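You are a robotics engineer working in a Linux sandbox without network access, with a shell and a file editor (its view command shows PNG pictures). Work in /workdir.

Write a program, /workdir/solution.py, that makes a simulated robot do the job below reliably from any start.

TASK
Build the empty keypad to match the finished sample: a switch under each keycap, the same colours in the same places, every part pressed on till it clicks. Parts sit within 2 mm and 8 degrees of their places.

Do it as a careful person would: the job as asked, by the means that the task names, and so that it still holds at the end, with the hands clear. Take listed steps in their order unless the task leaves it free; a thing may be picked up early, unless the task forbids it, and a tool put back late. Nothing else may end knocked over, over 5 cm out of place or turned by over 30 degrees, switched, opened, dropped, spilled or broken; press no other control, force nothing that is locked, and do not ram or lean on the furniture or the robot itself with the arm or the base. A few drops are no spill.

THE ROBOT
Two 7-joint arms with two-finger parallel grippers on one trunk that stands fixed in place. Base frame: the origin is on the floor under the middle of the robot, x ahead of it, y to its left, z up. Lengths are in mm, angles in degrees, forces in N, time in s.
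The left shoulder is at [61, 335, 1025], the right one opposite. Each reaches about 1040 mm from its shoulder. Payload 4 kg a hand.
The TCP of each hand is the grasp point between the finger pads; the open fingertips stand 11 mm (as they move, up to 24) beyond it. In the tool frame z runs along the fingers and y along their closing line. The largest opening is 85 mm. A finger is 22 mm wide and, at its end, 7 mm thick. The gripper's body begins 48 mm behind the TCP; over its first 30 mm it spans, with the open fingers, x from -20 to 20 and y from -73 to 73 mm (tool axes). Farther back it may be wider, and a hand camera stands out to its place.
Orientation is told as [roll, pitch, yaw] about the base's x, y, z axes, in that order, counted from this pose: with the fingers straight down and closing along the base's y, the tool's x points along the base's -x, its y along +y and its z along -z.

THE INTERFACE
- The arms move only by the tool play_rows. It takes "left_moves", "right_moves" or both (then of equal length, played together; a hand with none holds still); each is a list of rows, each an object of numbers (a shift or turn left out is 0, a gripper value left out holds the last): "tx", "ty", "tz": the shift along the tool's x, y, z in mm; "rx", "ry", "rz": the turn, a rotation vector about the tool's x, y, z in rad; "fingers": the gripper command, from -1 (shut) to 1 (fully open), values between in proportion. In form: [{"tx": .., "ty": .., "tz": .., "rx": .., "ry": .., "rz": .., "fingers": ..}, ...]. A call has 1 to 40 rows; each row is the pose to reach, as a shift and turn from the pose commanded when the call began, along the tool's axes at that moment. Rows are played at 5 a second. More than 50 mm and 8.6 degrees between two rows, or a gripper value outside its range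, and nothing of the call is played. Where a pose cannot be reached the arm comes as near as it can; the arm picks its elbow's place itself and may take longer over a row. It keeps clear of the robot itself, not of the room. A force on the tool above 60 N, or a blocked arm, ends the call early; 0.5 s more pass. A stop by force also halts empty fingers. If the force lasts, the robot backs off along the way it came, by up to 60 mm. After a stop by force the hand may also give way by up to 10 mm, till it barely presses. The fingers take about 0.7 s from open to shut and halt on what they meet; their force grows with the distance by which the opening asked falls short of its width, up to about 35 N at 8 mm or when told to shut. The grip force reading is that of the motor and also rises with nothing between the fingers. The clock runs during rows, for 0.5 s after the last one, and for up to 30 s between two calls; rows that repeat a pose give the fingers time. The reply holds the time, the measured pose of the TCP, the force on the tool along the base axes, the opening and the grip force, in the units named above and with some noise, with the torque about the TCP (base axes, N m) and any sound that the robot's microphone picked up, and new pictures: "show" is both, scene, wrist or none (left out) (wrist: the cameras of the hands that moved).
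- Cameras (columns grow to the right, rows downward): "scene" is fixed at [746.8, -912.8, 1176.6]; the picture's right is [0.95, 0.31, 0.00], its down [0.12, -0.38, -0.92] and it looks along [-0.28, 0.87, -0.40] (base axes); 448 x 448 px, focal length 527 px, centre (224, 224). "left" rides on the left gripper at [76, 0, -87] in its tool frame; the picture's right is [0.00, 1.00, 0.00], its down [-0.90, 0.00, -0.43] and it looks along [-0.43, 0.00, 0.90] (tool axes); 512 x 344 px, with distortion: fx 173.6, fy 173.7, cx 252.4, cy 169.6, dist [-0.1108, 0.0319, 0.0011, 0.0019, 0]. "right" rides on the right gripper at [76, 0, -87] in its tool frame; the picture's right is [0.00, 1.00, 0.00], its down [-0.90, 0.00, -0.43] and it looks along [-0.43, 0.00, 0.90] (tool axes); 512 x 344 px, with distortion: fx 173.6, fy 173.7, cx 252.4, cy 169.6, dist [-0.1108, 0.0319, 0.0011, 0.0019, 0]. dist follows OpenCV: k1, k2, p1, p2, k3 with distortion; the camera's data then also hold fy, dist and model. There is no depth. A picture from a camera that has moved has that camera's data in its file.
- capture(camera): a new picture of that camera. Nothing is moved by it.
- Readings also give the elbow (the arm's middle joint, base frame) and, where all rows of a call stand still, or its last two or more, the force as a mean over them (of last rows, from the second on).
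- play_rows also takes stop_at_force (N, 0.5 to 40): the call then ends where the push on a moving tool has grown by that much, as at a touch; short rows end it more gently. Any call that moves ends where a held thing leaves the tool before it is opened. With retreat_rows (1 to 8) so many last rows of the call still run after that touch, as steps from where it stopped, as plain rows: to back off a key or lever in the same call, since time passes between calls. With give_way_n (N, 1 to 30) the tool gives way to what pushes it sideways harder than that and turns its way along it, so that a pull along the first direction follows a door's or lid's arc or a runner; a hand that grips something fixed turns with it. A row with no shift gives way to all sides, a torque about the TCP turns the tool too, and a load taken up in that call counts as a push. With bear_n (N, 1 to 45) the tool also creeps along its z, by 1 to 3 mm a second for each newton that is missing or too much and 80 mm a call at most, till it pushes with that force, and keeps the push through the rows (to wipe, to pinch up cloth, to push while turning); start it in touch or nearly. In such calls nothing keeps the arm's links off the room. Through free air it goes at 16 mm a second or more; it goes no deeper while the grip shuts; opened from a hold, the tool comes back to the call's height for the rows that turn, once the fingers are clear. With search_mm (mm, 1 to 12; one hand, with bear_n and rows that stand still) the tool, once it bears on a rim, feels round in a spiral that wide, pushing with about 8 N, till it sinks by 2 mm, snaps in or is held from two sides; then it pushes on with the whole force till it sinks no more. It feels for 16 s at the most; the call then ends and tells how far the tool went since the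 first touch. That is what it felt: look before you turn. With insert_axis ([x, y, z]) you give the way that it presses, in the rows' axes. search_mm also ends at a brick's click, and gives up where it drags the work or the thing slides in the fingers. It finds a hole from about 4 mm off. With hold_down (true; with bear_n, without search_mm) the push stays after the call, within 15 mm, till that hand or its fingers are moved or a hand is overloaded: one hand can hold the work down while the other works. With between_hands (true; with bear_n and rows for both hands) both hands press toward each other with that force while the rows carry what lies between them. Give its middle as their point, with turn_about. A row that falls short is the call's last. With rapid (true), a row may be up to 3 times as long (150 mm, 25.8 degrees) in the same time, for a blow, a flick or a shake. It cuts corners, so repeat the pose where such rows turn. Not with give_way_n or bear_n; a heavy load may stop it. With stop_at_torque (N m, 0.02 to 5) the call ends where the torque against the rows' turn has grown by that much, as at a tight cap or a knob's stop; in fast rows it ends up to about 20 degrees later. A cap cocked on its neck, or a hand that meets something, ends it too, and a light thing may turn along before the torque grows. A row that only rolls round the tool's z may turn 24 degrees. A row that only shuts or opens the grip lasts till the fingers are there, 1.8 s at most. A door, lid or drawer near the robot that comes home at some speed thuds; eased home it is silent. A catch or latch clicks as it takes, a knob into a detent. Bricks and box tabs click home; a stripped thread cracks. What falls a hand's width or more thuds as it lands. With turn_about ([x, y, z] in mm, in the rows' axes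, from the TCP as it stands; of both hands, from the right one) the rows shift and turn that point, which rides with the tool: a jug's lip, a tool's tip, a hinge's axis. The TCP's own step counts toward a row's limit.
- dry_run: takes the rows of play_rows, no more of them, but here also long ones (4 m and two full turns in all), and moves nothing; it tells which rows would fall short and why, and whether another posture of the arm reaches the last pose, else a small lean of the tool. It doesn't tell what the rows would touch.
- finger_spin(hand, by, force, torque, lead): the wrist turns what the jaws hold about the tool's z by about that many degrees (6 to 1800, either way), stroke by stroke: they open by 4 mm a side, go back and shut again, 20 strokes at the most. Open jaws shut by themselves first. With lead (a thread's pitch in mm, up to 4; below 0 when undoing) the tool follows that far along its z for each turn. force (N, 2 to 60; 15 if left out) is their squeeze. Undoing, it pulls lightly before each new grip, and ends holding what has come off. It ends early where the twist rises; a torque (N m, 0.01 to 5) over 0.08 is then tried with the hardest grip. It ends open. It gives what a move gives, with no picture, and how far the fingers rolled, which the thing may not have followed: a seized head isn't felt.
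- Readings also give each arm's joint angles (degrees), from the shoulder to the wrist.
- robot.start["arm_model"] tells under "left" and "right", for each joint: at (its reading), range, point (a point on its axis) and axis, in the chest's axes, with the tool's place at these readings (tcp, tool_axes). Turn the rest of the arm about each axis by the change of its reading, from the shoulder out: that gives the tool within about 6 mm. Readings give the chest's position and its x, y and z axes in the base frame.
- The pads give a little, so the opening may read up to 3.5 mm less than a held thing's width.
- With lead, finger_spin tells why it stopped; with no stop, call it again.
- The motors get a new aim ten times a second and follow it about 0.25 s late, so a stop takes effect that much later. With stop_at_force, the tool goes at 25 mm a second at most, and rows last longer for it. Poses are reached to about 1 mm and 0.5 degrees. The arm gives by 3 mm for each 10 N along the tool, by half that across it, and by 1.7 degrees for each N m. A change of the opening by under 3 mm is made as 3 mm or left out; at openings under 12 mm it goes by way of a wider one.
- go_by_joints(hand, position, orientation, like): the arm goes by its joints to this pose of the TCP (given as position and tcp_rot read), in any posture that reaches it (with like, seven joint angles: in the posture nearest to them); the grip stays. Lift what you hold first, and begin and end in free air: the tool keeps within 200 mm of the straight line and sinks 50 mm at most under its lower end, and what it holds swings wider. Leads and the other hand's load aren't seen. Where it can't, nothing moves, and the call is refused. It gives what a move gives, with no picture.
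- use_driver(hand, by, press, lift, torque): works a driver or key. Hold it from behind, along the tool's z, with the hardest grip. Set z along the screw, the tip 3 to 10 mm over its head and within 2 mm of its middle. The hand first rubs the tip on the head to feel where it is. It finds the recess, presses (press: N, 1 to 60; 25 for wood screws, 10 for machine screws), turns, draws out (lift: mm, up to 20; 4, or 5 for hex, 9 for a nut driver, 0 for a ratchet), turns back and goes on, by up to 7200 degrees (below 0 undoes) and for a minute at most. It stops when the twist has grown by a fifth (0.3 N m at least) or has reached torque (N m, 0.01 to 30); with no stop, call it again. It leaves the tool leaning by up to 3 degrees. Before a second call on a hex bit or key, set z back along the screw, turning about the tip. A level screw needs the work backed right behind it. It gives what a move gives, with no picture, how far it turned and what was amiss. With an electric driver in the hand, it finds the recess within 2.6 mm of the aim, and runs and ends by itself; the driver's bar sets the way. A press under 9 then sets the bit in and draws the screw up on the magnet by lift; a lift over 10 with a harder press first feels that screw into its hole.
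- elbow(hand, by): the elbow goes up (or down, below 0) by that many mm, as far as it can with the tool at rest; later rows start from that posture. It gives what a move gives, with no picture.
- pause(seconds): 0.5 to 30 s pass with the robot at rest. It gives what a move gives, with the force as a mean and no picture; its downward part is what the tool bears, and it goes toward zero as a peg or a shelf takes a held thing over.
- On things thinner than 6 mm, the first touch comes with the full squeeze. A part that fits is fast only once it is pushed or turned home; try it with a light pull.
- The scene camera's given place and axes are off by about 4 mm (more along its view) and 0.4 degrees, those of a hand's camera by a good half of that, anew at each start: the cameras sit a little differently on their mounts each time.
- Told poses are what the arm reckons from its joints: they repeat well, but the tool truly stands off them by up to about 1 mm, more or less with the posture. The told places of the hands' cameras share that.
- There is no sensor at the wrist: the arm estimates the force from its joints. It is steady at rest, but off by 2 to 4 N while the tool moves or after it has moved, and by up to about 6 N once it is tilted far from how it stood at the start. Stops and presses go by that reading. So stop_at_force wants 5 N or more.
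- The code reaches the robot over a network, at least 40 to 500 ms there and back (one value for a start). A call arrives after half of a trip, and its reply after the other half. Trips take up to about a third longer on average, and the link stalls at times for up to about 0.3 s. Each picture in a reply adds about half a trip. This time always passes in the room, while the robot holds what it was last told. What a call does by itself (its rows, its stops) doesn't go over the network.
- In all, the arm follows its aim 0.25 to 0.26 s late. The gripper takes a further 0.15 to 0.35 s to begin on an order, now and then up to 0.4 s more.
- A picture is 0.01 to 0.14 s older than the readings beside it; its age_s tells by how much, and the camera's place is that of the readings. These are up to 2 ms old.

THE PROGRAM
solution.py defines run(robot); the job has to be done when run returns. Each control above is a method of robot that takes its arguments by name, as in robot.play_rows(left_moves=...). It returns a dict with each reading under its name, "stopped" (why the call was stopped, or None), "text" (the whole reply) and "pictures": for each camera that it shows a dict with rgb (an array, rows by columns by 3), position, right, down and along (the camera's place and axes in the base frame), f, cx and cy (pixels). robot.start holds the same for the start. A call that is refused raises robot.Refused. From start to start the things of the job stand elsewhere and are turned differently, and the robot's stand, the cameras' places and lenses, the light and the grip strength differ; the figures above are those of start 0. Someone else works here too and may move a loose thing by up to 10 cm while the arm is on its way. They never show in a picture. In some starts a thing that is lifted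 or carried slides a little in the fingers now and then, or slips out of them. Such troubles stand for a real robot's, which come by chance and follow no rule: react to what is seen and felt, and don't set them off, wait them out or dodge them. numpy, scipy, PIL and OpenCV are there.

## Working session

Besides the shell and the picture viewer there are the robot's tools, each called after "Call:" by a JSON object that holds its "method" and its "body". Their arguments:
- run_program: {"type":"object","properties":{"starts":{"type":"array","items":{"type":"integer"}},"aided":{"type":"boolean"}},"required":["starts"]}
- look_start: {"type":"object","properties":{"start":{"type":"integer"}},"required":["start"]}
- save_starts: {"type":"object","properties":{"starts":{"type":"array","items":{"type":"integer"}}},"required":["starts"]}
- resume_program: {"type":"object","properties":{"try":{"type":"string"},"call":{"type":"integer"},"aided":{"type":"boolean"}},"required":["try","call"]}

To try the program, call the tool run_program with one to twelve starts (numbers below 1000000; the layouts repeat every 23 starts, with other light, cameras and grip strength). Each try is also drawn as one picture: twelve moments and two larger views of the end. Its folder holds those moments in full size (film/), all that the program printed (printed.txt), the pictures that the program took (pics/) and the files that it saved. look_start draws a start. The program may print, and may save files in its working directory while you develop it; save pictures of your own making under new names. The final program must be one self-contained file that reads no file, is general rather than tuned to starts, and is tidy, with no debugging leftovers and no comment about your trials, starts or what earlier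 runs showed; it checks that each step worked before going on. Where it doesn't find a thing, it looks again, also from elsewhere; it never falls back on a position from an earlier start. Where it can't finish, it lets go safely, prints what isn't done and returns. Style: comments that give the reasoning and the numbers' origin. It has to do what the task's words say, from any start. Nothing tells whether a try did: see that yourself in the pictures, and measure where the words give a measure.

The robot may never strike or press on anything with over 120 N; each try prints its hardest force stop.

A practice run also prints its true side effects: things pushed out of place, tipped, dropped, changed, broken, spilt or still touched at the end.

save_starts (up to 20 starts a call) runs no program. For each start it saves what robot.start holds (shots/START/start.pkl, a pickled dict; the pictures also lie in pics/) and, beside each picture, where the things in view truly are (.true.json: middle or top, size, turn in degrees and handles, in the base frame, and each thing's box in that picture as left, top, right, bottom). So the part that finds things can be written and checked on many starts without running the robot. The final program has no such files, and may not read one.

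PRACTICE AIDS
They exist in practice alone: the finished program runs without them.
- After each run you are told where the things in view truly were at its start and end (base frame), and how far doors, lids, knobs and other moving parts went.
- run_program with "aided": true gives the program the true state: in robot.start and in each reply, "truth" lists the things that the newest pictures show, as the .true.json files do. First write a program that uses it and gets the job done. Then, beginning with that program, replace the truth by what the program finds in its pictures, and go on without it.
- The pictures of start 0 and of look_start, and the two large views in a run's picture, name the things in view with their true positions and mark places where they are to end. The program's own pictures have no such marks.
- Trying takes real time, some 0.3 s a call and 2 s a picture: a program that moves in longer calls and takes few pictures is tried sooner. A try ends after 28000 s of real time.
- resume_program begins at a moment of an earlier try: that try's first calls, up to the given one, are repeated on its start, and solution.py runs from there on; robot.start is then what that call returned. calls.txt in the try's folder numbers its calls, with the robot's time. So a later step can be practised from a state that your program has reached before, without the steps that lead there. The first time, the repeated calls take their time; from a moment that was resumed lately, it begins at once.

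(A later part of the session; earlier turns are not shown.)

```bash
cd /workdir; cat src/a_geom.py src/b_fit.py
```

```text
import cv2
import numpy as np
from scipy.optimize import least_squares, linear_sum_assignment
from scipy.spatial.transform import Rotation
from scipy.special import ndtr

UP = np.array([0.0, 0.0, 1.0])
FINGERS_DOWN = np.diag([-1.0, 1.0, -1.0])       # tool axes at roll = pitch = yaw = 0


def turn(yaw):
    """Rotation about the vertical."""
    c, s = np.cos(np.radians(yaw)), np.sin(np.radians(yaw))
    return np.array([[c, -s, 0], [s, c, 0], [0, 0, 1.0]])


def spin(vector):
    """Rotation by a rotation vector given in degrees."""
    return cv2.Rodrigues(np.radians(np.asarray(vector, float)))[0]


def heading(azimuth):
    return turn(azimuth)[:, 0]


def spin_of(rotation):
    return np.degrees(Rotation.from_matrix(rotation).as_rotvec())


def wrap(angle, period=360):
    return (angle + period / 2) % period - period / 2


def leaning(azimuth, lean):
    """Tool axes with the fingers leaning out along the azimuth and the camera on top."""
    c, s = np.cos(np.radians(lean)), np.sin(np.radians(lean))
    return turn(azimuth) @ np.array([[c, 0, s], [0, -1, 0], [s, 0, -c]])


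def fingertip(width):
    """How far the tips stand beyond the TCP: 11 mm when open, 23.5 mm when shut (57 mm links)."""
    return 23.5 - 57 + np.sqrt(57 ** 2 - (width / 2 - 6) ** 2)


# The lowest corner of the leaning pads (22 mm wide), midway between them. Parts are gripped
# there, so all targets of the hand are given for this point.
NIB = np.array([-11.0, 0.0, 23.5])


def gripper_blocks(width):
    """The gripper as convex blocks of 8 corners each, in the tool frame."""
    h, tip = width / 2, fingertip(width)

    def block(near, far):
        # near, far: (z, half size in x, inner y, outer y) of the block's two end faces
        return [[sx * x, y, z] for z, x, y0, y1 in (near, far) for sx in (-1, 1) for y in (y0, y1)]

    side = np.array([
        block((tip, 11, h, h + 7), (tip - 38, 11, h, h + 7)),                       # pad
        block((tip - 15, 9, h + 6, h + 15), (tip - 46, 14, h + 3, h + 23)),         # its carrier
        block((tip - 41, 19.5, h + 3, h + 21), (-82, 19.5, 5, 24)),                 # inner link
        block((tip - 49, 11, h + 20, h + 42), (-78, 20, 45, 73))], float)           # outer link
    body = np.array([block((-56, 20, -22, 22), (-78, 38, -40, 40)),
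                     block((-78, 38, -40, 40), (-200, 46, -46, 46))], float)
    return np.concatenate([side, side * [1, -1, 1], body])


class View:
    """A hand camera's picture, with the pose of the tool that took it."""

    def __init__(self, picture, tool_at, tool_axes, width, mount_error):
        self.rgb = np.asarray(picture["rgb"], np.float32)
        self.tool_at, self.tool_axes, self.width = tool_at, tool_axes, width
        self.focal = np.array([picture["f"], picture.get("fy", picture["f"])])
        self.centre = np.array([picture["cx"], picture["cy"]]) - 0.5   # pixel i spans i to i + 1
        self.dist = np.array(picture.get("dist", np.zeros(5)), float)
        self.told_at = np.array(picture["position"], float)
        self.told_axes = Rotation.from_matrix(np.column_stack(
            [picture["right"], picture["down"], picture["along"]])).as_matrix()
        self.correct(mount_error)
        self._clear = None
        logs = np.log(self.rgb[::4, ::4] + 12).reshape(-1, 3)
        warmth = logs[:, 0] - logs[:, 2]
        self.wood = np.median(logs[(warmth > 0.2) & (warmth < 0.9)], 0)

    def tint(self, colours):
        """Log colour over that of the bench's wood, which takes out exposure and colour cast."""
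        return np.log(colours + 12) - self.wood

    def correct(self, mount_error):
        """Apply the mount's error: shift (mm) and turn (degrees) in the camera's own axes."""
        self.at = self.told_at + self.told_axes @ mount_error[:3]
        self.axes = self.told_axes @ spin(mount_error[3:])

    def project(self, points):
        q = (np.asarray(points, float) - self.at) @ self.axes
        depth = np.maximum(q[..., 2], 1e-3)
        x, y = q[..., 0] / depth, q[..., 1] / depth
        k1, k2, p1, p2, k3 = self.dist
        r2 = np.minimum(x * x + y * y, 9)       # the lens model holds only inside the picture
        g = 1 + r2 * (k1 + r2 * (k2 + r2 * k3))
        return np.stack([x * g + 2 * p1 * x * y + p2 * (r2 + 2 * x * x),
                         y * g + p1 * (r2 + 2 * y * y) + 2 * p2 * x * y], -1) * self.focal + self.centre

    def on_level(self, pixels, z):
        """The points at height z that these pixels show."""
        lens = np.array([[self.focal[0], 0, self.centre[0]], [0, self.focal[1], self.centre[1]], [0, 0, 1]])
        flat = cv2.undistortPointsIter(np.asarray(pixels, float).reshape(-1, 1, 2), lens, self.dist, None, None,
                                       (cv2.TERM_CRITERIA_COUNT, 30, 0))[:, 0]
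        rays = np.column_stack([flat, np.ones(len(flat))]) @ self.axes.T
        return self.at + rays * ((z - self.at[2]) / rays[:, 2:])

    def slant(self, point):
        """Angle between the vertical and the line of sight to a point."""
        offset = self.at - point
        return np.degrees(np.arctan2(np.hypot(*offset[:2]), offset[2]))

    def from_tool(self, points):
        return self.tool_at + np.asarray(points) @ self.tool_axes.T

    def clear(self):
        """Mask of the pixels that the gripper doesn't cover."""
        if self._clear is None:
            covered = np.zeros(self.rgb.shape[:2], np.uint8)
            share = np.linspace(0, 1, 5)[:, None, None]
            for block in gripper_blocks(self.width)[:-1]:
                # In short slices, as the lens bends long edges.
                rings = self.project(self.from_tool(block[:4] + share * (block[4:] - block[:4])))
                for a, b in zip(rings, rings[1:]):
                    hull = cv2.convexHull(np.round(np.vstack([a, b]).clip(-2000, 2000)).astype(np.int32))
                    cv2.fillConvexPoly(covered, hull, 1)
            if self.width < 25:                 # a part between the fingers
                cv2.circle(covered, np.round(self.project(self.from_tool(NIB))).astype(int).tolist(), 17, 1, -1)
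            covered[275:] = 1                   # the palm fills the picture's lower edge
            self._clear = cv2.dilate(covered, np.ones((3, 3), np.uint8)) == 0
        return self._clear


# ---------------------------------------------------------------------------- the parts

def ring(width, z, sides=4):
    """Corners of a square, or of a polygon that stands for a circle."""
    angles = (np.arange(sides) + 0.5) * 2 * np.pi / sides
    radius = width / np.sqrt(2) if sides == 4 else width / 2 * 1.01
    return np.column_stack([radius * np.cos(angles), radius * np.sin(angles), np.full(sides, float(z))])


# Each kind is a pile of convex solids, each a list of rings (width, height over the foot).
# The sizes were measured in calibrated close-ups and with the fingers.
SOLIDS = {
    "switch": [[ring(13.6, 0), ring(13.6, 5)],          # black base that enters the socket
               [ring(15.2, 5), ring(14.8, 11)],         # white housing
               [ring(6.8, 11), ring(6.8, 11.2)],        # red slider
               [ring(2.6, 11.2), ring(2.6, 15.3)]],     # stem
    "cap": [[ring(18, 0), ring(17.6, 3), ring(15, 11)]],
    "knob": [[ring(20, 0, 16), ring(20, 17, 16)]],
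}
SOCKET_WIDTH, SOCKET_DEPTH = 14.7, 5.0
SEAT = {"socket": 0.0, "switch": -5.0, "cap": 7.0, "knob": 2.0}     # a fitted part's foot over the plate
TABLE = 750.0                                           # the bench's height
PLATE_Z = TABLE + 18                                    # top of the empty keypad
SAMPLE_TOP = TABLE + 44                                 # top of the sample's caps; it stands on a 6 mm card
GREY = np.array([-0.2, 0, 0.45])                        # tint of white and grey things
BLUR = 0.8                                              # px; a mean of the cameras' sharpness

# Places on a keypad, from the middle of its keys: two rows 42 mm apart, keys every 25 mm,
# and the knobs' shafts at the end towards -y.
KEYS = np.array([[x, y, 0] for y in (37.5, 12.5, -12.5, -37.5) for x in (21.0, -21.0)])
SHAFTS = np.array([[21.0, -70.0, 0], [-21.0, -70.0, 0]])
PLACES = np.vstack([KEYS, SHAFTS])
PLATE = np.array([[-44.5, -91.5], [44.5, 58.5]])
FITTINGS = np.array([[-32, -81], [32, 47.5]])
CARD = np.array([[-75, -97], [50, 64]])


# ---------------------------------------------------------------------------- fitting shapes
# A shape is drawn face by face into a patch of the picture. The faces' colours are solved for,
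# so light and shade don't matter, and the pose is the one that leaves the least unexplained.

def coverage(polygons, pixels):
    """Share of each (blurred) pixel inside each convex polygon, and the polygons' signed areas."""
    edges = np.roll(polygons, -1, 1) - polygons
    areas = (polygons[..., 0] * edges[..., 1] - polygons[..., 1] * edges[..., 0]).sum(1)
    normals = edges[..., ::-1] * [-1, 1] / (np.linalg.norm(edges, axis=2, keepdims=True) + 1e-9)
    normals *= np.sign(areas)[:, None, None]
    inside = (normals @ pixels.T - (normals * polygons).sum(2, keepdims=True)) / BLUR
    if polygons.shape[1] != 4:
        return ndtr(inside.min(1)), areas
    share = ndtr(inside)
    return np.maximum(share[:, 0] + share[:, 2] - 1, 0) * np.maximum(share[:, 1] + share[:, 3] - 1, 0), areas


def draw_solids(view, solids, pixels, in_front=0):
    """Per solid (rings in the base frame): what is seen of each of its faces.

    Nearer solids hide farther ones, and the first in_front of them hide all others."""
    unhidden = np.ones(len(pixels))
    drawn = [None] * len(solids)
    for k in sorted(range(len(solids)),
                    key=lambda k: (k >= in_front) * np.linalg.norm(solids[k].mean((0, 1)) - view.at)):
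        flat = view.project(solids[k])
        ends, areas = coverage(np.array([flat[0][::-1], flat[-1]]), pixels)
        faces = ends * (areas < 0)[:, None]             # a face turned to the camera runs clockwise
        if flat.shape[1] == 4:
            after = np.roll(flat, -1, 1)
            quads = np.stack([flat[:-1], after[:-1], after[1:], flat[1:]], 2).reshape(-1, 4, 2)
            walls, areas = coverage(quads, pixels)
            faces = np.vstack([faces, walls * (areas < 0)[:, None]])
        else:
            hull = cv2.convexHull(flat.reshape(-1, 2).astype(np.float32)).reshape(1, -1, 2)
            faces = np.vstack([faces, np.maximum(coverage(hull.astype(float), pixels)[0] - faces.sum(0), 0)])
        faces /= np.maximum(faces.sum(0), 1)
        drawn[k] = faces * unhidden
        unhidden = unhidden * (1 - faces.sum(0))
    return drawn


def place_solids(kind, foot, axes):
    return [np.array(rings) @ axes.T + foot for rings in SOLIDS[kind]]


def draw_part(view, kind, foot, axes, pixels):
    if kind != "socket":
        return draw_solids(view, place_solids(kind, foot, axes), pixels)
    rims = np.array([ring(SOCKET_WIDTH, 0), ring(SOCKET_WIDTH, -SOCKET_DEPTH)]) @ axes.T + foot
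    mouth, floor = coverage(view.project(rims), pixels)[0]
    floor = np.minimum(mouth, floor)
    return [np.array([floor, mouth - floor])]


class Patch:
    """The pixels round some points of the room that the gripper leaves clear."""

    def __init__(self, view, points, margin, masked=True):
        flat = view.project(points).reshape(-1, 2).clip(-100, 700)
        mask = np.zeros(np.add(view.rgb.shape[:2], 40), np.uint8)
        cv2.fillConvexPoly(mask, cv2.convexHull(np.round(flat + 20).astype(np.int32)), 1)
        mask = cv2.dilate(mask, cv2.getStructuringElement(cv2.MORPH_ELLIPSE, (2 * margin + 1,) * 2))
        rows, columns = np.nonzero(mask[20:-20, 20:-20] & (view.clear() if masked else True))
        self.seen = len(rows) / max(mask.sum(), 1)
        self.pixels = np.column_stack([columns, rows]).astype(float)
        self.rgb = view.rgb[rows, columns].astype(float)
        if len(rows) > 30:
            # Shadows and highlights change brightness, not hue, so brightness counts for less.
            grey = self.rgb.mean(0) / np.linalg.norm(self.rgb.mean(0))
            self.colours = self.rgb - 0.7 * np.outer(self.rgb @ grey, grey)
            u, v = ((self.pixels - self.pixels.mean(0)) / self.pixels.std(0).max()).T
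            self.ground = np.array([np.ones_like(u), u, v, u * u, u * v, v * v])

    def unexplained(self, drawn):
        """Residual after the best colours: one per solid, with a shade per face and a slope."""
        free = [self.ground[:3]] + [faces.sum(0, keepdims=True) for faces in drawn]
        body = max(free[1:], key=np.sum, default=self.ground[:1] * 0)
        tied = [self.ground[3:] * 0.05, body * self.ground[1:3] * 0.3] + drawn
        basis = np.vstack(free + tied)
        # Tying the faces to their solid's colour keeps a thin face from soaking up a shift.
        ties = np.full(len(basis), 2.0)
        ties[:2 + len(free)] = 0.02
        weights = np.linalg.solve(basis @ basis.T + np.diag(ties), basis @ self.colours)
        return np.r_[self.colours - basis.T @ weights, np.sqrt(ties)[:, None] * weights].ravel()

    def fit(self, draw, guess):
        """Best parameters for draw(parameters), and the share of the patch's contrast left over."""
        found = least_squares(lambda x: self.unexplained(draw(guess + x - 100)), np.full(len(guess), 100.0),
                              method="lm", diff_step=5e-4, xtol=2e-4, ftol=1e-3, max_nfev=60)
        return guess + found.x - 100, 2 * found.cost / (np.sum(self.unexplained([]) ** 2) + 1e-6)


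class Sighting:
    """An upright part (or a socket) fitted in one picture, starting from a guess."""

    def __init__(self, view, kind, foot, yaws=(0, 30, 60), margin=4):
        self.view, self.kind, self.misfit = view, kind, 1.0
        self.foot, self.yaw = np.array(foot, float), yaws[0]
        for attempt in range(3):
            if kind == "socket":
                outline = ring(SOCKET_WIDTH, 0) @ turn(self.yaw).T
            elif len(yaws) > 1 or kind == "knob":
                outline = np.vstack([ring(22, 0, 16), ring(21, 14, 16)])
            else:
                outline = np.vstack(sum(SOLIDS[kind], [])) @ turn(self.yaw).T
            patch = Patch(view, outline + self.foot, margin)
            self.in_view = attempt > 0 or (patch.seen >= 0.75 and len(patch.pixels) > 30)
            if patch.seen < 0.75 or len(patch.pixels) <= 30:
                self.misfit = 1.0
                return

            def draw(x):
                return draw_part(view, kind, np.array([x[0], x[1], foot[2]]), turn(x[2]), patch.pixels)

            best, self.misfit = min((patch.fit(draw, np.r_[self.foot[:2], yaw]) for yaw in yaws),
                                    key=lambda found: found[1])
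            moved = np.linalg.norm(best[:2] - self.foot[:2])
            self.foot[:2], self.yaw = best[:2], best[2]
            yaws = (self.yaw,)
            if moved < 1.5:                     # else the patch was off centre: cut it anew
                break
        if np.linalg.norm(self.foot - foot) > 12:
            self.misfit = 1.0
        self.patch, self.drawn = patch, draw(best)

    def tint(self, solid=0):
        """Median tint of one of the solids, counted from the foot."""
        share = self.drawn[solid].sum(0)
        return self.view.tint(np.median(self.patch.rgb[share >= 0.85 * share.max()], 0))


def finger_solids(view, sideways):
    """The two pads, for drawing in front of a held part."""
    tip, h = fingertip(view.width), view.width / 2
    return [view.from_tool([[[x, y + sideways, z] for y, z in ((y1, tip), (y0, tip), (y0, tip - 38), (y1, tip - 38))]
                            for x in (-11, 11)]) for y0, y1 in ((h, h + 7), (-h - 7, -h))]


def fit_held(view, kind, foot, axes):
    """Where a held part's foot is, searching level from the expected place; and the misfit."""
    across = view.tool_axes[:, 1]
    ahead = np.cross(UP, across)
    patch = Patch(view, np.vstack(sum(SOLIDS[kind], [])) @ axes.T + foot + ahead * [[[-3]], [[3]]], 3, masked=False)

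    def draw(x):
        solids = place_solids(kind, foot + x[0] * ahead + x[1] * across, axes)
        return draw_solids(view, finger_solids(view, x[1]) + solids, patch.pixels, in_front=2)

    found, misfit = min((patch.fit(draw, np.array([start, 0.0])) for start in (-2.5, 0, 2.5)), key=lambda f: f[1])
    return foot + found[0] * ahead + found[1] * across, misfit
```

```bash
cd /workdir; cat src/b_find.py src/c_arm.py
```

```text
# ---------------------------------------------------------------------------- finding things

CELL = 1.5                                      # mm per pixel of the maps of the bench
MAP_X, MAP_Y = np.arange(420, 930, CELL), np.arange(-620, 620, CELL)
MAP_GRID = np.stack(np.meshgrid(MAP_X, MAP_Y, indexing="ij"), -1)


def bench_map(views, z):
    """Top view at height z, as tints; NaN where nothing was seen.

    The median over the views drops glare and the hand's shadow, which move with the camera."""
    points = np.dstack([MAP_GRID, np.full(MAP_GRID.shape[:2], z)])
    layers = np.full((len(views), *points.shape), np.nan, np.float32)
    for layer, view in zip(layers, views):
        offset = view.at - points
        steep = np.hypot(offset[..., 0], offset[..., 1]) < 1.2 * offset[..., 2]     # up to 50 degrees' slant
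        flat = np.full(MAP_GRID.shape, -9, np.float32)
        flat[steep] = view.project(points[steep])
        clear = cv2.erode(view.clear().astype(np.uint8), np.ones((7, 7), np.uint8))
        seen = cv2.remap(clear, flat, None, cv2.INTER_NEAREST) > 0
        layer[seen] = view.tint(cv2.remap(view.rgb, flat, None, cv2.INTER_LINEAR,
                                          borderMode=cv2.BORDER_REPLICATE)[seen])
    layers.sort(0)                              # NaN sorts last
    count = np.isfinite(layers).sum(0, keepdims=True)
    middle = [np.take_along_axis(layers, np.maximum(k, 0), 0)[0] for k in ((count - 1) // 2, count // 2)]
    return (middle[0] + middle[1]) / 2


def tint_at(tints, point):
    """Median tint of a map within 4 mm of a point."""
    return np.nanmedian(tints[np.linalg.norm(MAP_GRID - point[:2], axis=2) < 4], 0)


def tint_gap(a, b):
    """How unlike two tints are. Hue counts most, as shade and glare change the brightness."""
    gap = np.asarray(a) - b
    brightness = gap.mean(-1)
    return np.hypot(np.linalg.norm(gap - brightness[..., None], axis=-1), 0.35 * brightness)


def blueness(tints):
    """0 for wood, about 0.5 for white or grey things, more for the blue-grey plates."""
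    return tints[..., 2] - tints[..., 0]


def beyond(corners, pose, points):
    """How far points lie outside a rectangle that is given in a keypad's frame."""
    local = (points - pose[:2]) @ turn(pose[2])[:2, :2]
    return np.maximum(local - corners.max(0), corners.min(0) - local).max(-1)


def find_keypads(views, last=None):
    """Rough poses (x, y, yaw) of the sample and of the keypad to build; None if not both are seen.

    With their last poses given, each is sought near its own, as they come to look alike."""
    plate_map, cap_map = bench_map(views, PLATE_Z + 2), bench_map(views, SAMPLE_TOP - 3)
    plate = np.clip((blueness(plate_map) - 0.25) / 0.35, 0, 1)
    green = np.clip((plate_map[..., 1] - plate_map[..., 0] - 0.35) / 0.25, 0, 1)    # the board in a socket
    vivid = np.clip((np.ptp(cap_map - GREY, axis=2) - 0.6) / 0.4, 0, 1)             # coloured caps
    plate, green, vivid = (np.nan_to_num(m).astype(np.float32) for m in (plate, green, vivid))
    reach = np.arange(-76, 77) * CELL
    grid = np.stack(np.meshgrid(reach, reach, indexing="ij"), -1)
    poses = []
    for k, feature in enumerate((vivid, green if last is None else np.maximum(green, vivid))):
        own = np.ones(plate.shape, np.float32)
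        for other in poses or (last or [])[1:]:
            own[beyond(PLATE, other, MAP_GRID) < 5] = 0
        barred = np.linalg.norm(MAP_GRID - last[k][:2], axis=2) > 130 if last else own == 0
        best = (0.3, None)                      # a keypad scores 0.5 or more, other things under 0.3
        for yaw in np.arange(-180, 180, 3) if last is None else last[k][2] + np.arange(-45, 46, 3):
            outside = beyond(PLATE, np.array([0, 0, yaw]), grid)
            local = grid @ turn(yaw)[:2, :2]
            to_key = np.maximum(*(np.abs(local[..., i, None] - np.unique(KEYS[:, i])).min(2) for i in (0, 1)))
            keys, between = to_key < 6, (to_key > 11) & (outside < -2)
            border = (outside > 4) & (outside < 12)
            # The keys tell which keypad it is; the plate's outline tells where its knobs' end is.
            score = cv2.filter2D(feature * own, -1, np.float32(keys / keys.sum() - between / between.sum()))
            score += cv2.filter2D(plate * own, -1, np.float32(between / between.sum() - border / border.sum())) / 2
            score[barred] = 0
            at = np.unravel_index(score.argmax(), score.shape)
            if score[at] > best[0]:
                best = (score[at], np.array([*MAP_GRID[at], yaw], float))
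        if best[1] is None:
            return None
        poses.append(best[1])
    return poses


def on_pad(pose, local):
    """A place on the plate of the keypad to build, in the base frame."""
    return np.asarray(local) @ turn(pose[2]).T + [pose[0], pose[1], PLATE_Z]


def sight_keys(view, pose, built):
    """Fit whatever each key in view now shows. Gives {key: sighting}, good and bad."""
    sightings = {}
    for key, place in enumerate(on_pad(pose, KEYS)):
        kind = built[key] or "socket"
        if view.slant(place) < 48:
            sighting = Sighting(view, kind, place + SEAT[kind] * UP, (pose[2],), margin=3)
            if sighting.in_view:
                sightings[key] = sighting
    return sightings


def locate_pad(view, pose, built, near=None):
    """The keypad's pose from one picture, truest near a point; the keys that agree; how many don't."""
    for attempt in range(3):
        seen = sight_keys(view, pose, built)
        good = [key for key in seen if seen[key].misfit < 0.45]
        if len(good) < 2:
            return pose, {}, len(seen)
        feet = np.array([seen[key].foot for key in good])[:, :2]
        weights = 1 / np.hypot(1, np.linalg.norm(feet - (view.at if near is None else near)[:2], axis=1) / 45)

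        def misses(x):
            return on_pad(x, KEYS[good])[:, :2] - feet

        before = pose
        pose = least_squares(lambda x: np.r_[(misses(x) * weights[:, None]).ravel(), 0.05 * (x[2] - before[2])],
                             pose, loss="soft_l1", f_scale=0.2).x
        if np.linalg.norm(pose - before) < 1.5:     # else the fits began too far off: do them again
            break
    agreed = {key: seen[key] for key, miss in zip(good, misses(pose)) if np.linalg.norm(miss) < 1.2}
    return pose, agreed, len(seen) - len(agreed)


def calibrate(views, pose):
    """Mount errors of the hand cameras and the empty keypad's pose, from its sockets in all views.

    views: {hand: its views}. Gives None if a camera saw too few sockets."""
    errors = {hand: np.zeros(6) for hand in views}
    for attempt in range(2):                    # the second round finds sockets that the first missed
        marks = []
        for hand, own in views.items():
            for view in own:
                agreed = locate_pad(view, pose, [None] * len(KEYS))[1]
                if len(agreed) >= 4:
                    marks.append((hand, view, list(agreed), view.project([s.foot for s in agreed.values()])))

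        def misses(x):
            errors.update(zip(views, x[3:].reshape(-1, 6)))
            # Mounts are off by about 3 mm and 0.3 degrees; the fits by about 0.2 px.
            gaps = [x[3:] / np.tile([3, 3, 3, 0.3, 0.3, 0.3], len(views))]
            for hand, view, keys, pixels in marks:
                view.correct(errors[hand])
                gaps.append((view.project(on_pad(x, KEYS[keys])) - pixels).ravel() / 0.2)
            return np.concatenate(gaps)

        found = least_squares(misses, np.concatenate([pose, *errors.values()]), loss="soft_l1").x
        misses(found)
        pose = found[:3]
        for hand, own in views.items():
            for view in own:
                view.correct(errors[hand])
    if min(sum(mark[0] == hand for mark in marks) for hand in views) < 3:
        return None
    return pose, errors


def disc(radius):
    """A round mask for the maps; the radius in mm."""
    steps = np.arange(-int(radius / CELL), int(radius / CELL) + 1) * CELL
    return np.uint8(np.hypot(steps, steps[:, None]) <= radius)


def spots(tints, sample, pad):
    """Places where a map shows a part-sized patch that is unlike the wood round it."""
    odd = np.clip(np.nan_to_num(tint_gap(tints, 0), nan=1) / 0.35, 0, 1).astype(np.float32)
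    keypads = (beyond(CARD, sample, MAP_GRID) < 3) | (beyond(PLATE, pad, MAP_GRID) < 3)
    odd[keypads] = 1
    small = cv2.morphologyEx(odd, cv2.MORPH_TOPHAT, disc(18))      # drops the floor and all large things
    score = cv2.filter2D(small, -1, np.float32(disc(8)) / disc(8).sum())
    peaks = (score == cv2.dilate(score, disc(13))) & (score > 0.22)
    return MAP_GRID[peaks][np.argsort(-score[peaks])]


class Part:
    """A loose part on the bench."""

    def __init__(self, kind, foot, yaw, tint, misfit=0.0):
        self.kind, self.foot, self.yaw, self.tint, self.misfit = kind, foot, yaw, tint, misfit


def identify(views, foot):
    """The part that stands near this place, from the three steepest views of it; or None."""
    views = [view for view in sorted(views, key=lambda view: view.slant(foot))
             if view.slant(foot) < 50 and Patch(view, ring(22, 5) + foot, 4).seen > 0.9][:3]
    found = []
    for kind in SOLIDS:
        seen = []
        for view in views:
            seen.append(Sighting(view, kind, foot, (0,) if kind == "knob" else (0, 45)))
            if min(s.misfit for s in seen) > 0.55:
                break
        seen = sorted((s for s in seen if s.misfit < 0.55), key=lambda s: s.misfit)
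        if not seen or len(seen) < len(views) - 1:
            continue
        if kind == "switch":
            # Its four solids fit any square thing; what tells a switch is its red slider.
            redness = np.mean([s.tint(2) - s.tint(1) for s in seen], 0)
            if redness[0] - redness[1] < 0.12:
                continue
        feet = np.array([s.foot for s in seen])
        # Views agree on the place only if the shape's height is right.
        misfit = np.mean([s.misfit for s in seen]) + 0.03 * feet.std(0).sum() + 0.1 * (len(views) - len(seen))
        found.append(Part(kind, feet.mean(0), seen[0].yaw, np.median([s.tint() for s in seen], 0), misfit))
    return min((part for part in found if part.misfit < 0.5), key=lambda part: part.misfit, default=None)


def find_parts(views, sample, pad):
    parts, tried = [], []
    for spot in spots(bench_map(views, TABLE + 11), sample, pad):
        if all(np.linalg.norm(spot - other) > 10 for other in tried):
            part = identify(views, np.r_[spot, TABLE])
            if part and all(np.linalg.norm(part.foot - other.foot) > 10 for other in parts):
                parts.append(part)
            tried.append(spot)
    return parts


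# ---------------------------------------------------------------------------- the arms

TRAVEL_Z = TABLE + 62       # of the nib: a held part then clears the sample's knobs by 5 mm or more


class Setback(Exception):
    """A step didn't work out; the job goes on after a new look at the bench."""


class Arm:
    """One arm: moves given for the nib of its fingers, its readings and its camera."""

    def __init__(self, robot, hand):
        self.robot, self.hand = robot, hand
        self.side = 1 if hand == "left" else -1
        self.mount_error = np.zeros(6)
        model = robot.start["arm_model"][hand]
        joints = np.array(model["point"])
        self.shoulder = np.array(robot.start["chest position"]) + [*joints[0, :2], joints[1, 2]]
        self.hand_length = np.linalg.norm(joints[5] - model["tcp"])
        self.rest_at = np.array([440.0, 500.0 * self.side, 960.0])      # off the bench, out of the other's way
        self.azimuth, self.lean, self.resting = 0.0, 15.0, False
        self.clicks = 0
        self.note(robot.start)

    def note(self, reply):
        self.at = np.array(reply[self.hand + "_position"], float)
        self.axes = Rotation.from_euler("xyz", reply[self.hand + "_tcp_rot"], degrees=True).as_matrix() @ FINGERS_DOWN
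        self.nib = self.at + self.axes @ NIB
        self.width = reply[self.hand + "_width"]
        self.force = np.array(reply[self.hand + "_contact_force"], float)
        self.stopped = reply["stopped"]
        self.clicks += any(line.startswith("heard") and ("snap" in line or "click" in line)
                           for line in reply["text"].splitlines())
        return reply

    def reaches(self, nib, azimuth, lean):
        wrist = nib - leaning(azimuth, lean) @ (NIB + [0, 0, self.hand_length]) - self.shoulder
        sideways = wrap(azimuth - np.degrees(np.arctan2(wrist[1], wrist[0])))
        # The elbow's range of 2 to 145 degrees puts the wrist 300 to 735 mm from the shoulder;
        # the wrist's ranges don't let the fingers point back at the robot.
        return 325 < np.linalg.norm(wrist) < 727 and abs(sideways) < 125 and abs(azimuth) < 140

    def play(self, rows, **options):
        return self.note(self.robot.play_rows(**{self.hand + "_moves": rows}, **options))

    def rows_to(self, nib, azimuth, lean, step):
        """Rows that take the nib along a straight line while the tool turns evenly."""
        swing = np.array([azimuth - self.azimuth, lean - self.lean])
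        count = int(max(1, np.linalg.norm(nib - self.nib) / step + 0.99, np.linalg.norm(swing) / 6 + 0.99))
        shares = np.arange(1, count + 1) / count
        if count > 2:                           # half steps at both ends start and stop it softly
            shares = np.r_[(np.arange(count) + 0.5) / count, 1]
        rows = []
        for share in shares:
            axes = leaning(*([self.azimuth, self.lean] + share * swing))
            at = self.nib + share * (nib - self.nib) - axes @ NIB
            values = np.r_[self.axes.T @ (at - self.at), np.radians(spin_of(self.axes.T @ axes))]
            rows.append(dict(zip(("tx", "ty", "tz", "rx", "ry", "rz"), values.tolist())))
        return rows

    def move(self, nib, azimuth=None, lean=None, width=None, step=30, **options):
        """Move through free air; a setback if the hand doesn't get there."""
        nib = np.asarray(nib, float)
        azimuth, lean = self.azimuth if azimuth is None else azimuth, self.lean if lean is None else lean
        rows = self.rows_to(nib, azimuth, lean, step)
        if len(rows) > 40:                      # a call takes 40 rows at most
            self.move((self.nib + nib) / 2, (self.azimuth + azimuth) / 2, (self.lean + lean) / 2, width, step)
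            return self.move(nib, azimuth, lean, width, step, **options)
        self.resting = False
        self.play(rows if width is None else [dict(row, fingers=width / 42.5 - 1) for row in rows], **options)
        # The tool's y is level in all poses used, so these two angles tell how it stands.
        self.azimuth = np.degrees(np.arctan2(self.axes[0, 1], -self.axes[1, 1]))
        self.lean = np.degrees(np.arctan2(self.axes[2, 0], -self.axes[2, 2]))
        miss = np.linalg.norm(np.r_[self.nib - nib, spin_of(self.axes.T @ leaning(azimuth, lean))])
        if self.stopped or miss > 5:
            raise Setback(f"the {self.hand} hand didn't get to {nib.round()}: {self.stopped or 'out of reach'}")
        self.azimuth, self.lean = azimuth, lean

    def rise(self):
        if self.nib[2] < TRAVEL_Z - 3:
            self.move([*self.nib[:2], TRAVEL_Z], step=15)

    def travel(self, place, azimuth, lean, width=None, z=TRAVEL_Z):
        """Go over a place, keeping above all that stands on the bench."""
        self.rise()
        self.move([*place[:2], z], azimuth, lean, width)

    def shift(self, *offsets, **options):
        """Rows that shift the commanded pose by these offsets in the base frame."""
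        self.play([dict(zip(("tx", "ty", "tz"), (self.axes.T @ offset).tolist())) for offset in offsets], **options)

    def settle(self, nib):
        """Bring the nib exactly over a point nearby.

        The arm ignores changes of under 1 mm, so each correction rides on a short hop."""
        for attempt in range(5):
            miss = nib - self.nib
            if np.hypot(*miss[:2]) < 0.3:
                break
            miss *= 1 if attempt == 0 else 0.7
            self.shift(miss + 4 * UP, miss, miss)

    def touch_down(self, depth):
        """Go straight down until the tool touches; tells whether it did."""
        self.free_force = self.force            # the reading's offset, while nothing is touched
        self.shift(*[-d * UP for d in np.linspace(0, depth, int(depth / 2) + 2)[1:]], stop_at_force=5)
        return bool(self.stopped)

    def load(self):
        return self.force - self.free_force

    def bear(self, force, wiggle=0.0):
        """One step towards a purely vertical push of this many N.

        The arm is a spring of about 2.7 N/mm along its length and 1.25 N/mm across, so a push
        commanded straight down would also shove the loose keypad away."""
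        along = (self.nib - self.shoulder) / np.linalg.norm(self.nib - self.shoulder)
        excess = (self.load() - force * UP) * [0.6, 0.6, 1]
        offset = excess / 1.25 + (1 / 2.7 - 1 / 1.25) * (excess @ along) * along
        circle = [offset + wiggle * heading(angle) for angle in range(0, 720, 90)] if wiggle else []
        self.shift(offset, *circle, offset, offset)

    def unload(self):
        for attempt in range(5):
            self.bear(0)
            if np.abs(self.load()).max() < 3:
                break

    def fingers(self, width):
        self.play([{"fingers": width / 42.5 - 1}])

    def look(self):
        """A picture at rest: it is up to 0.14 s older than the pose that comes with it."""
        reply = self.play([{}, {}], show="wrist")
        return View(reply["pictures"][self.hand], self.at, self.axes, self.width, self.mount_error)

    def take_posture(self):
        """Swing into the working posture: elbow up, wrist roll in the middle of its range."""
        self.azimuth, self.lean, self.resting = 0.0, 15.0, True
        axes = leaning(self.azimuth, self.lean)
        angles = Rotation.from_matrix(axes @ FINGERS_DOWN).as_euler("xyz", degrees=True)
        self.note(self.robot.go_by_joints(hand=self.hand, position=(self.rest_at - axes @ NIB).tolist(),
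                                          orientation=angles.tolist(), like=[0, 25, 0, 100, 0, 45, 0]))

    def rest(self):
        if not self.resting:
            self.rise()
            self.move(self.rest_at, 0, 15)
            self.take_posture()
```

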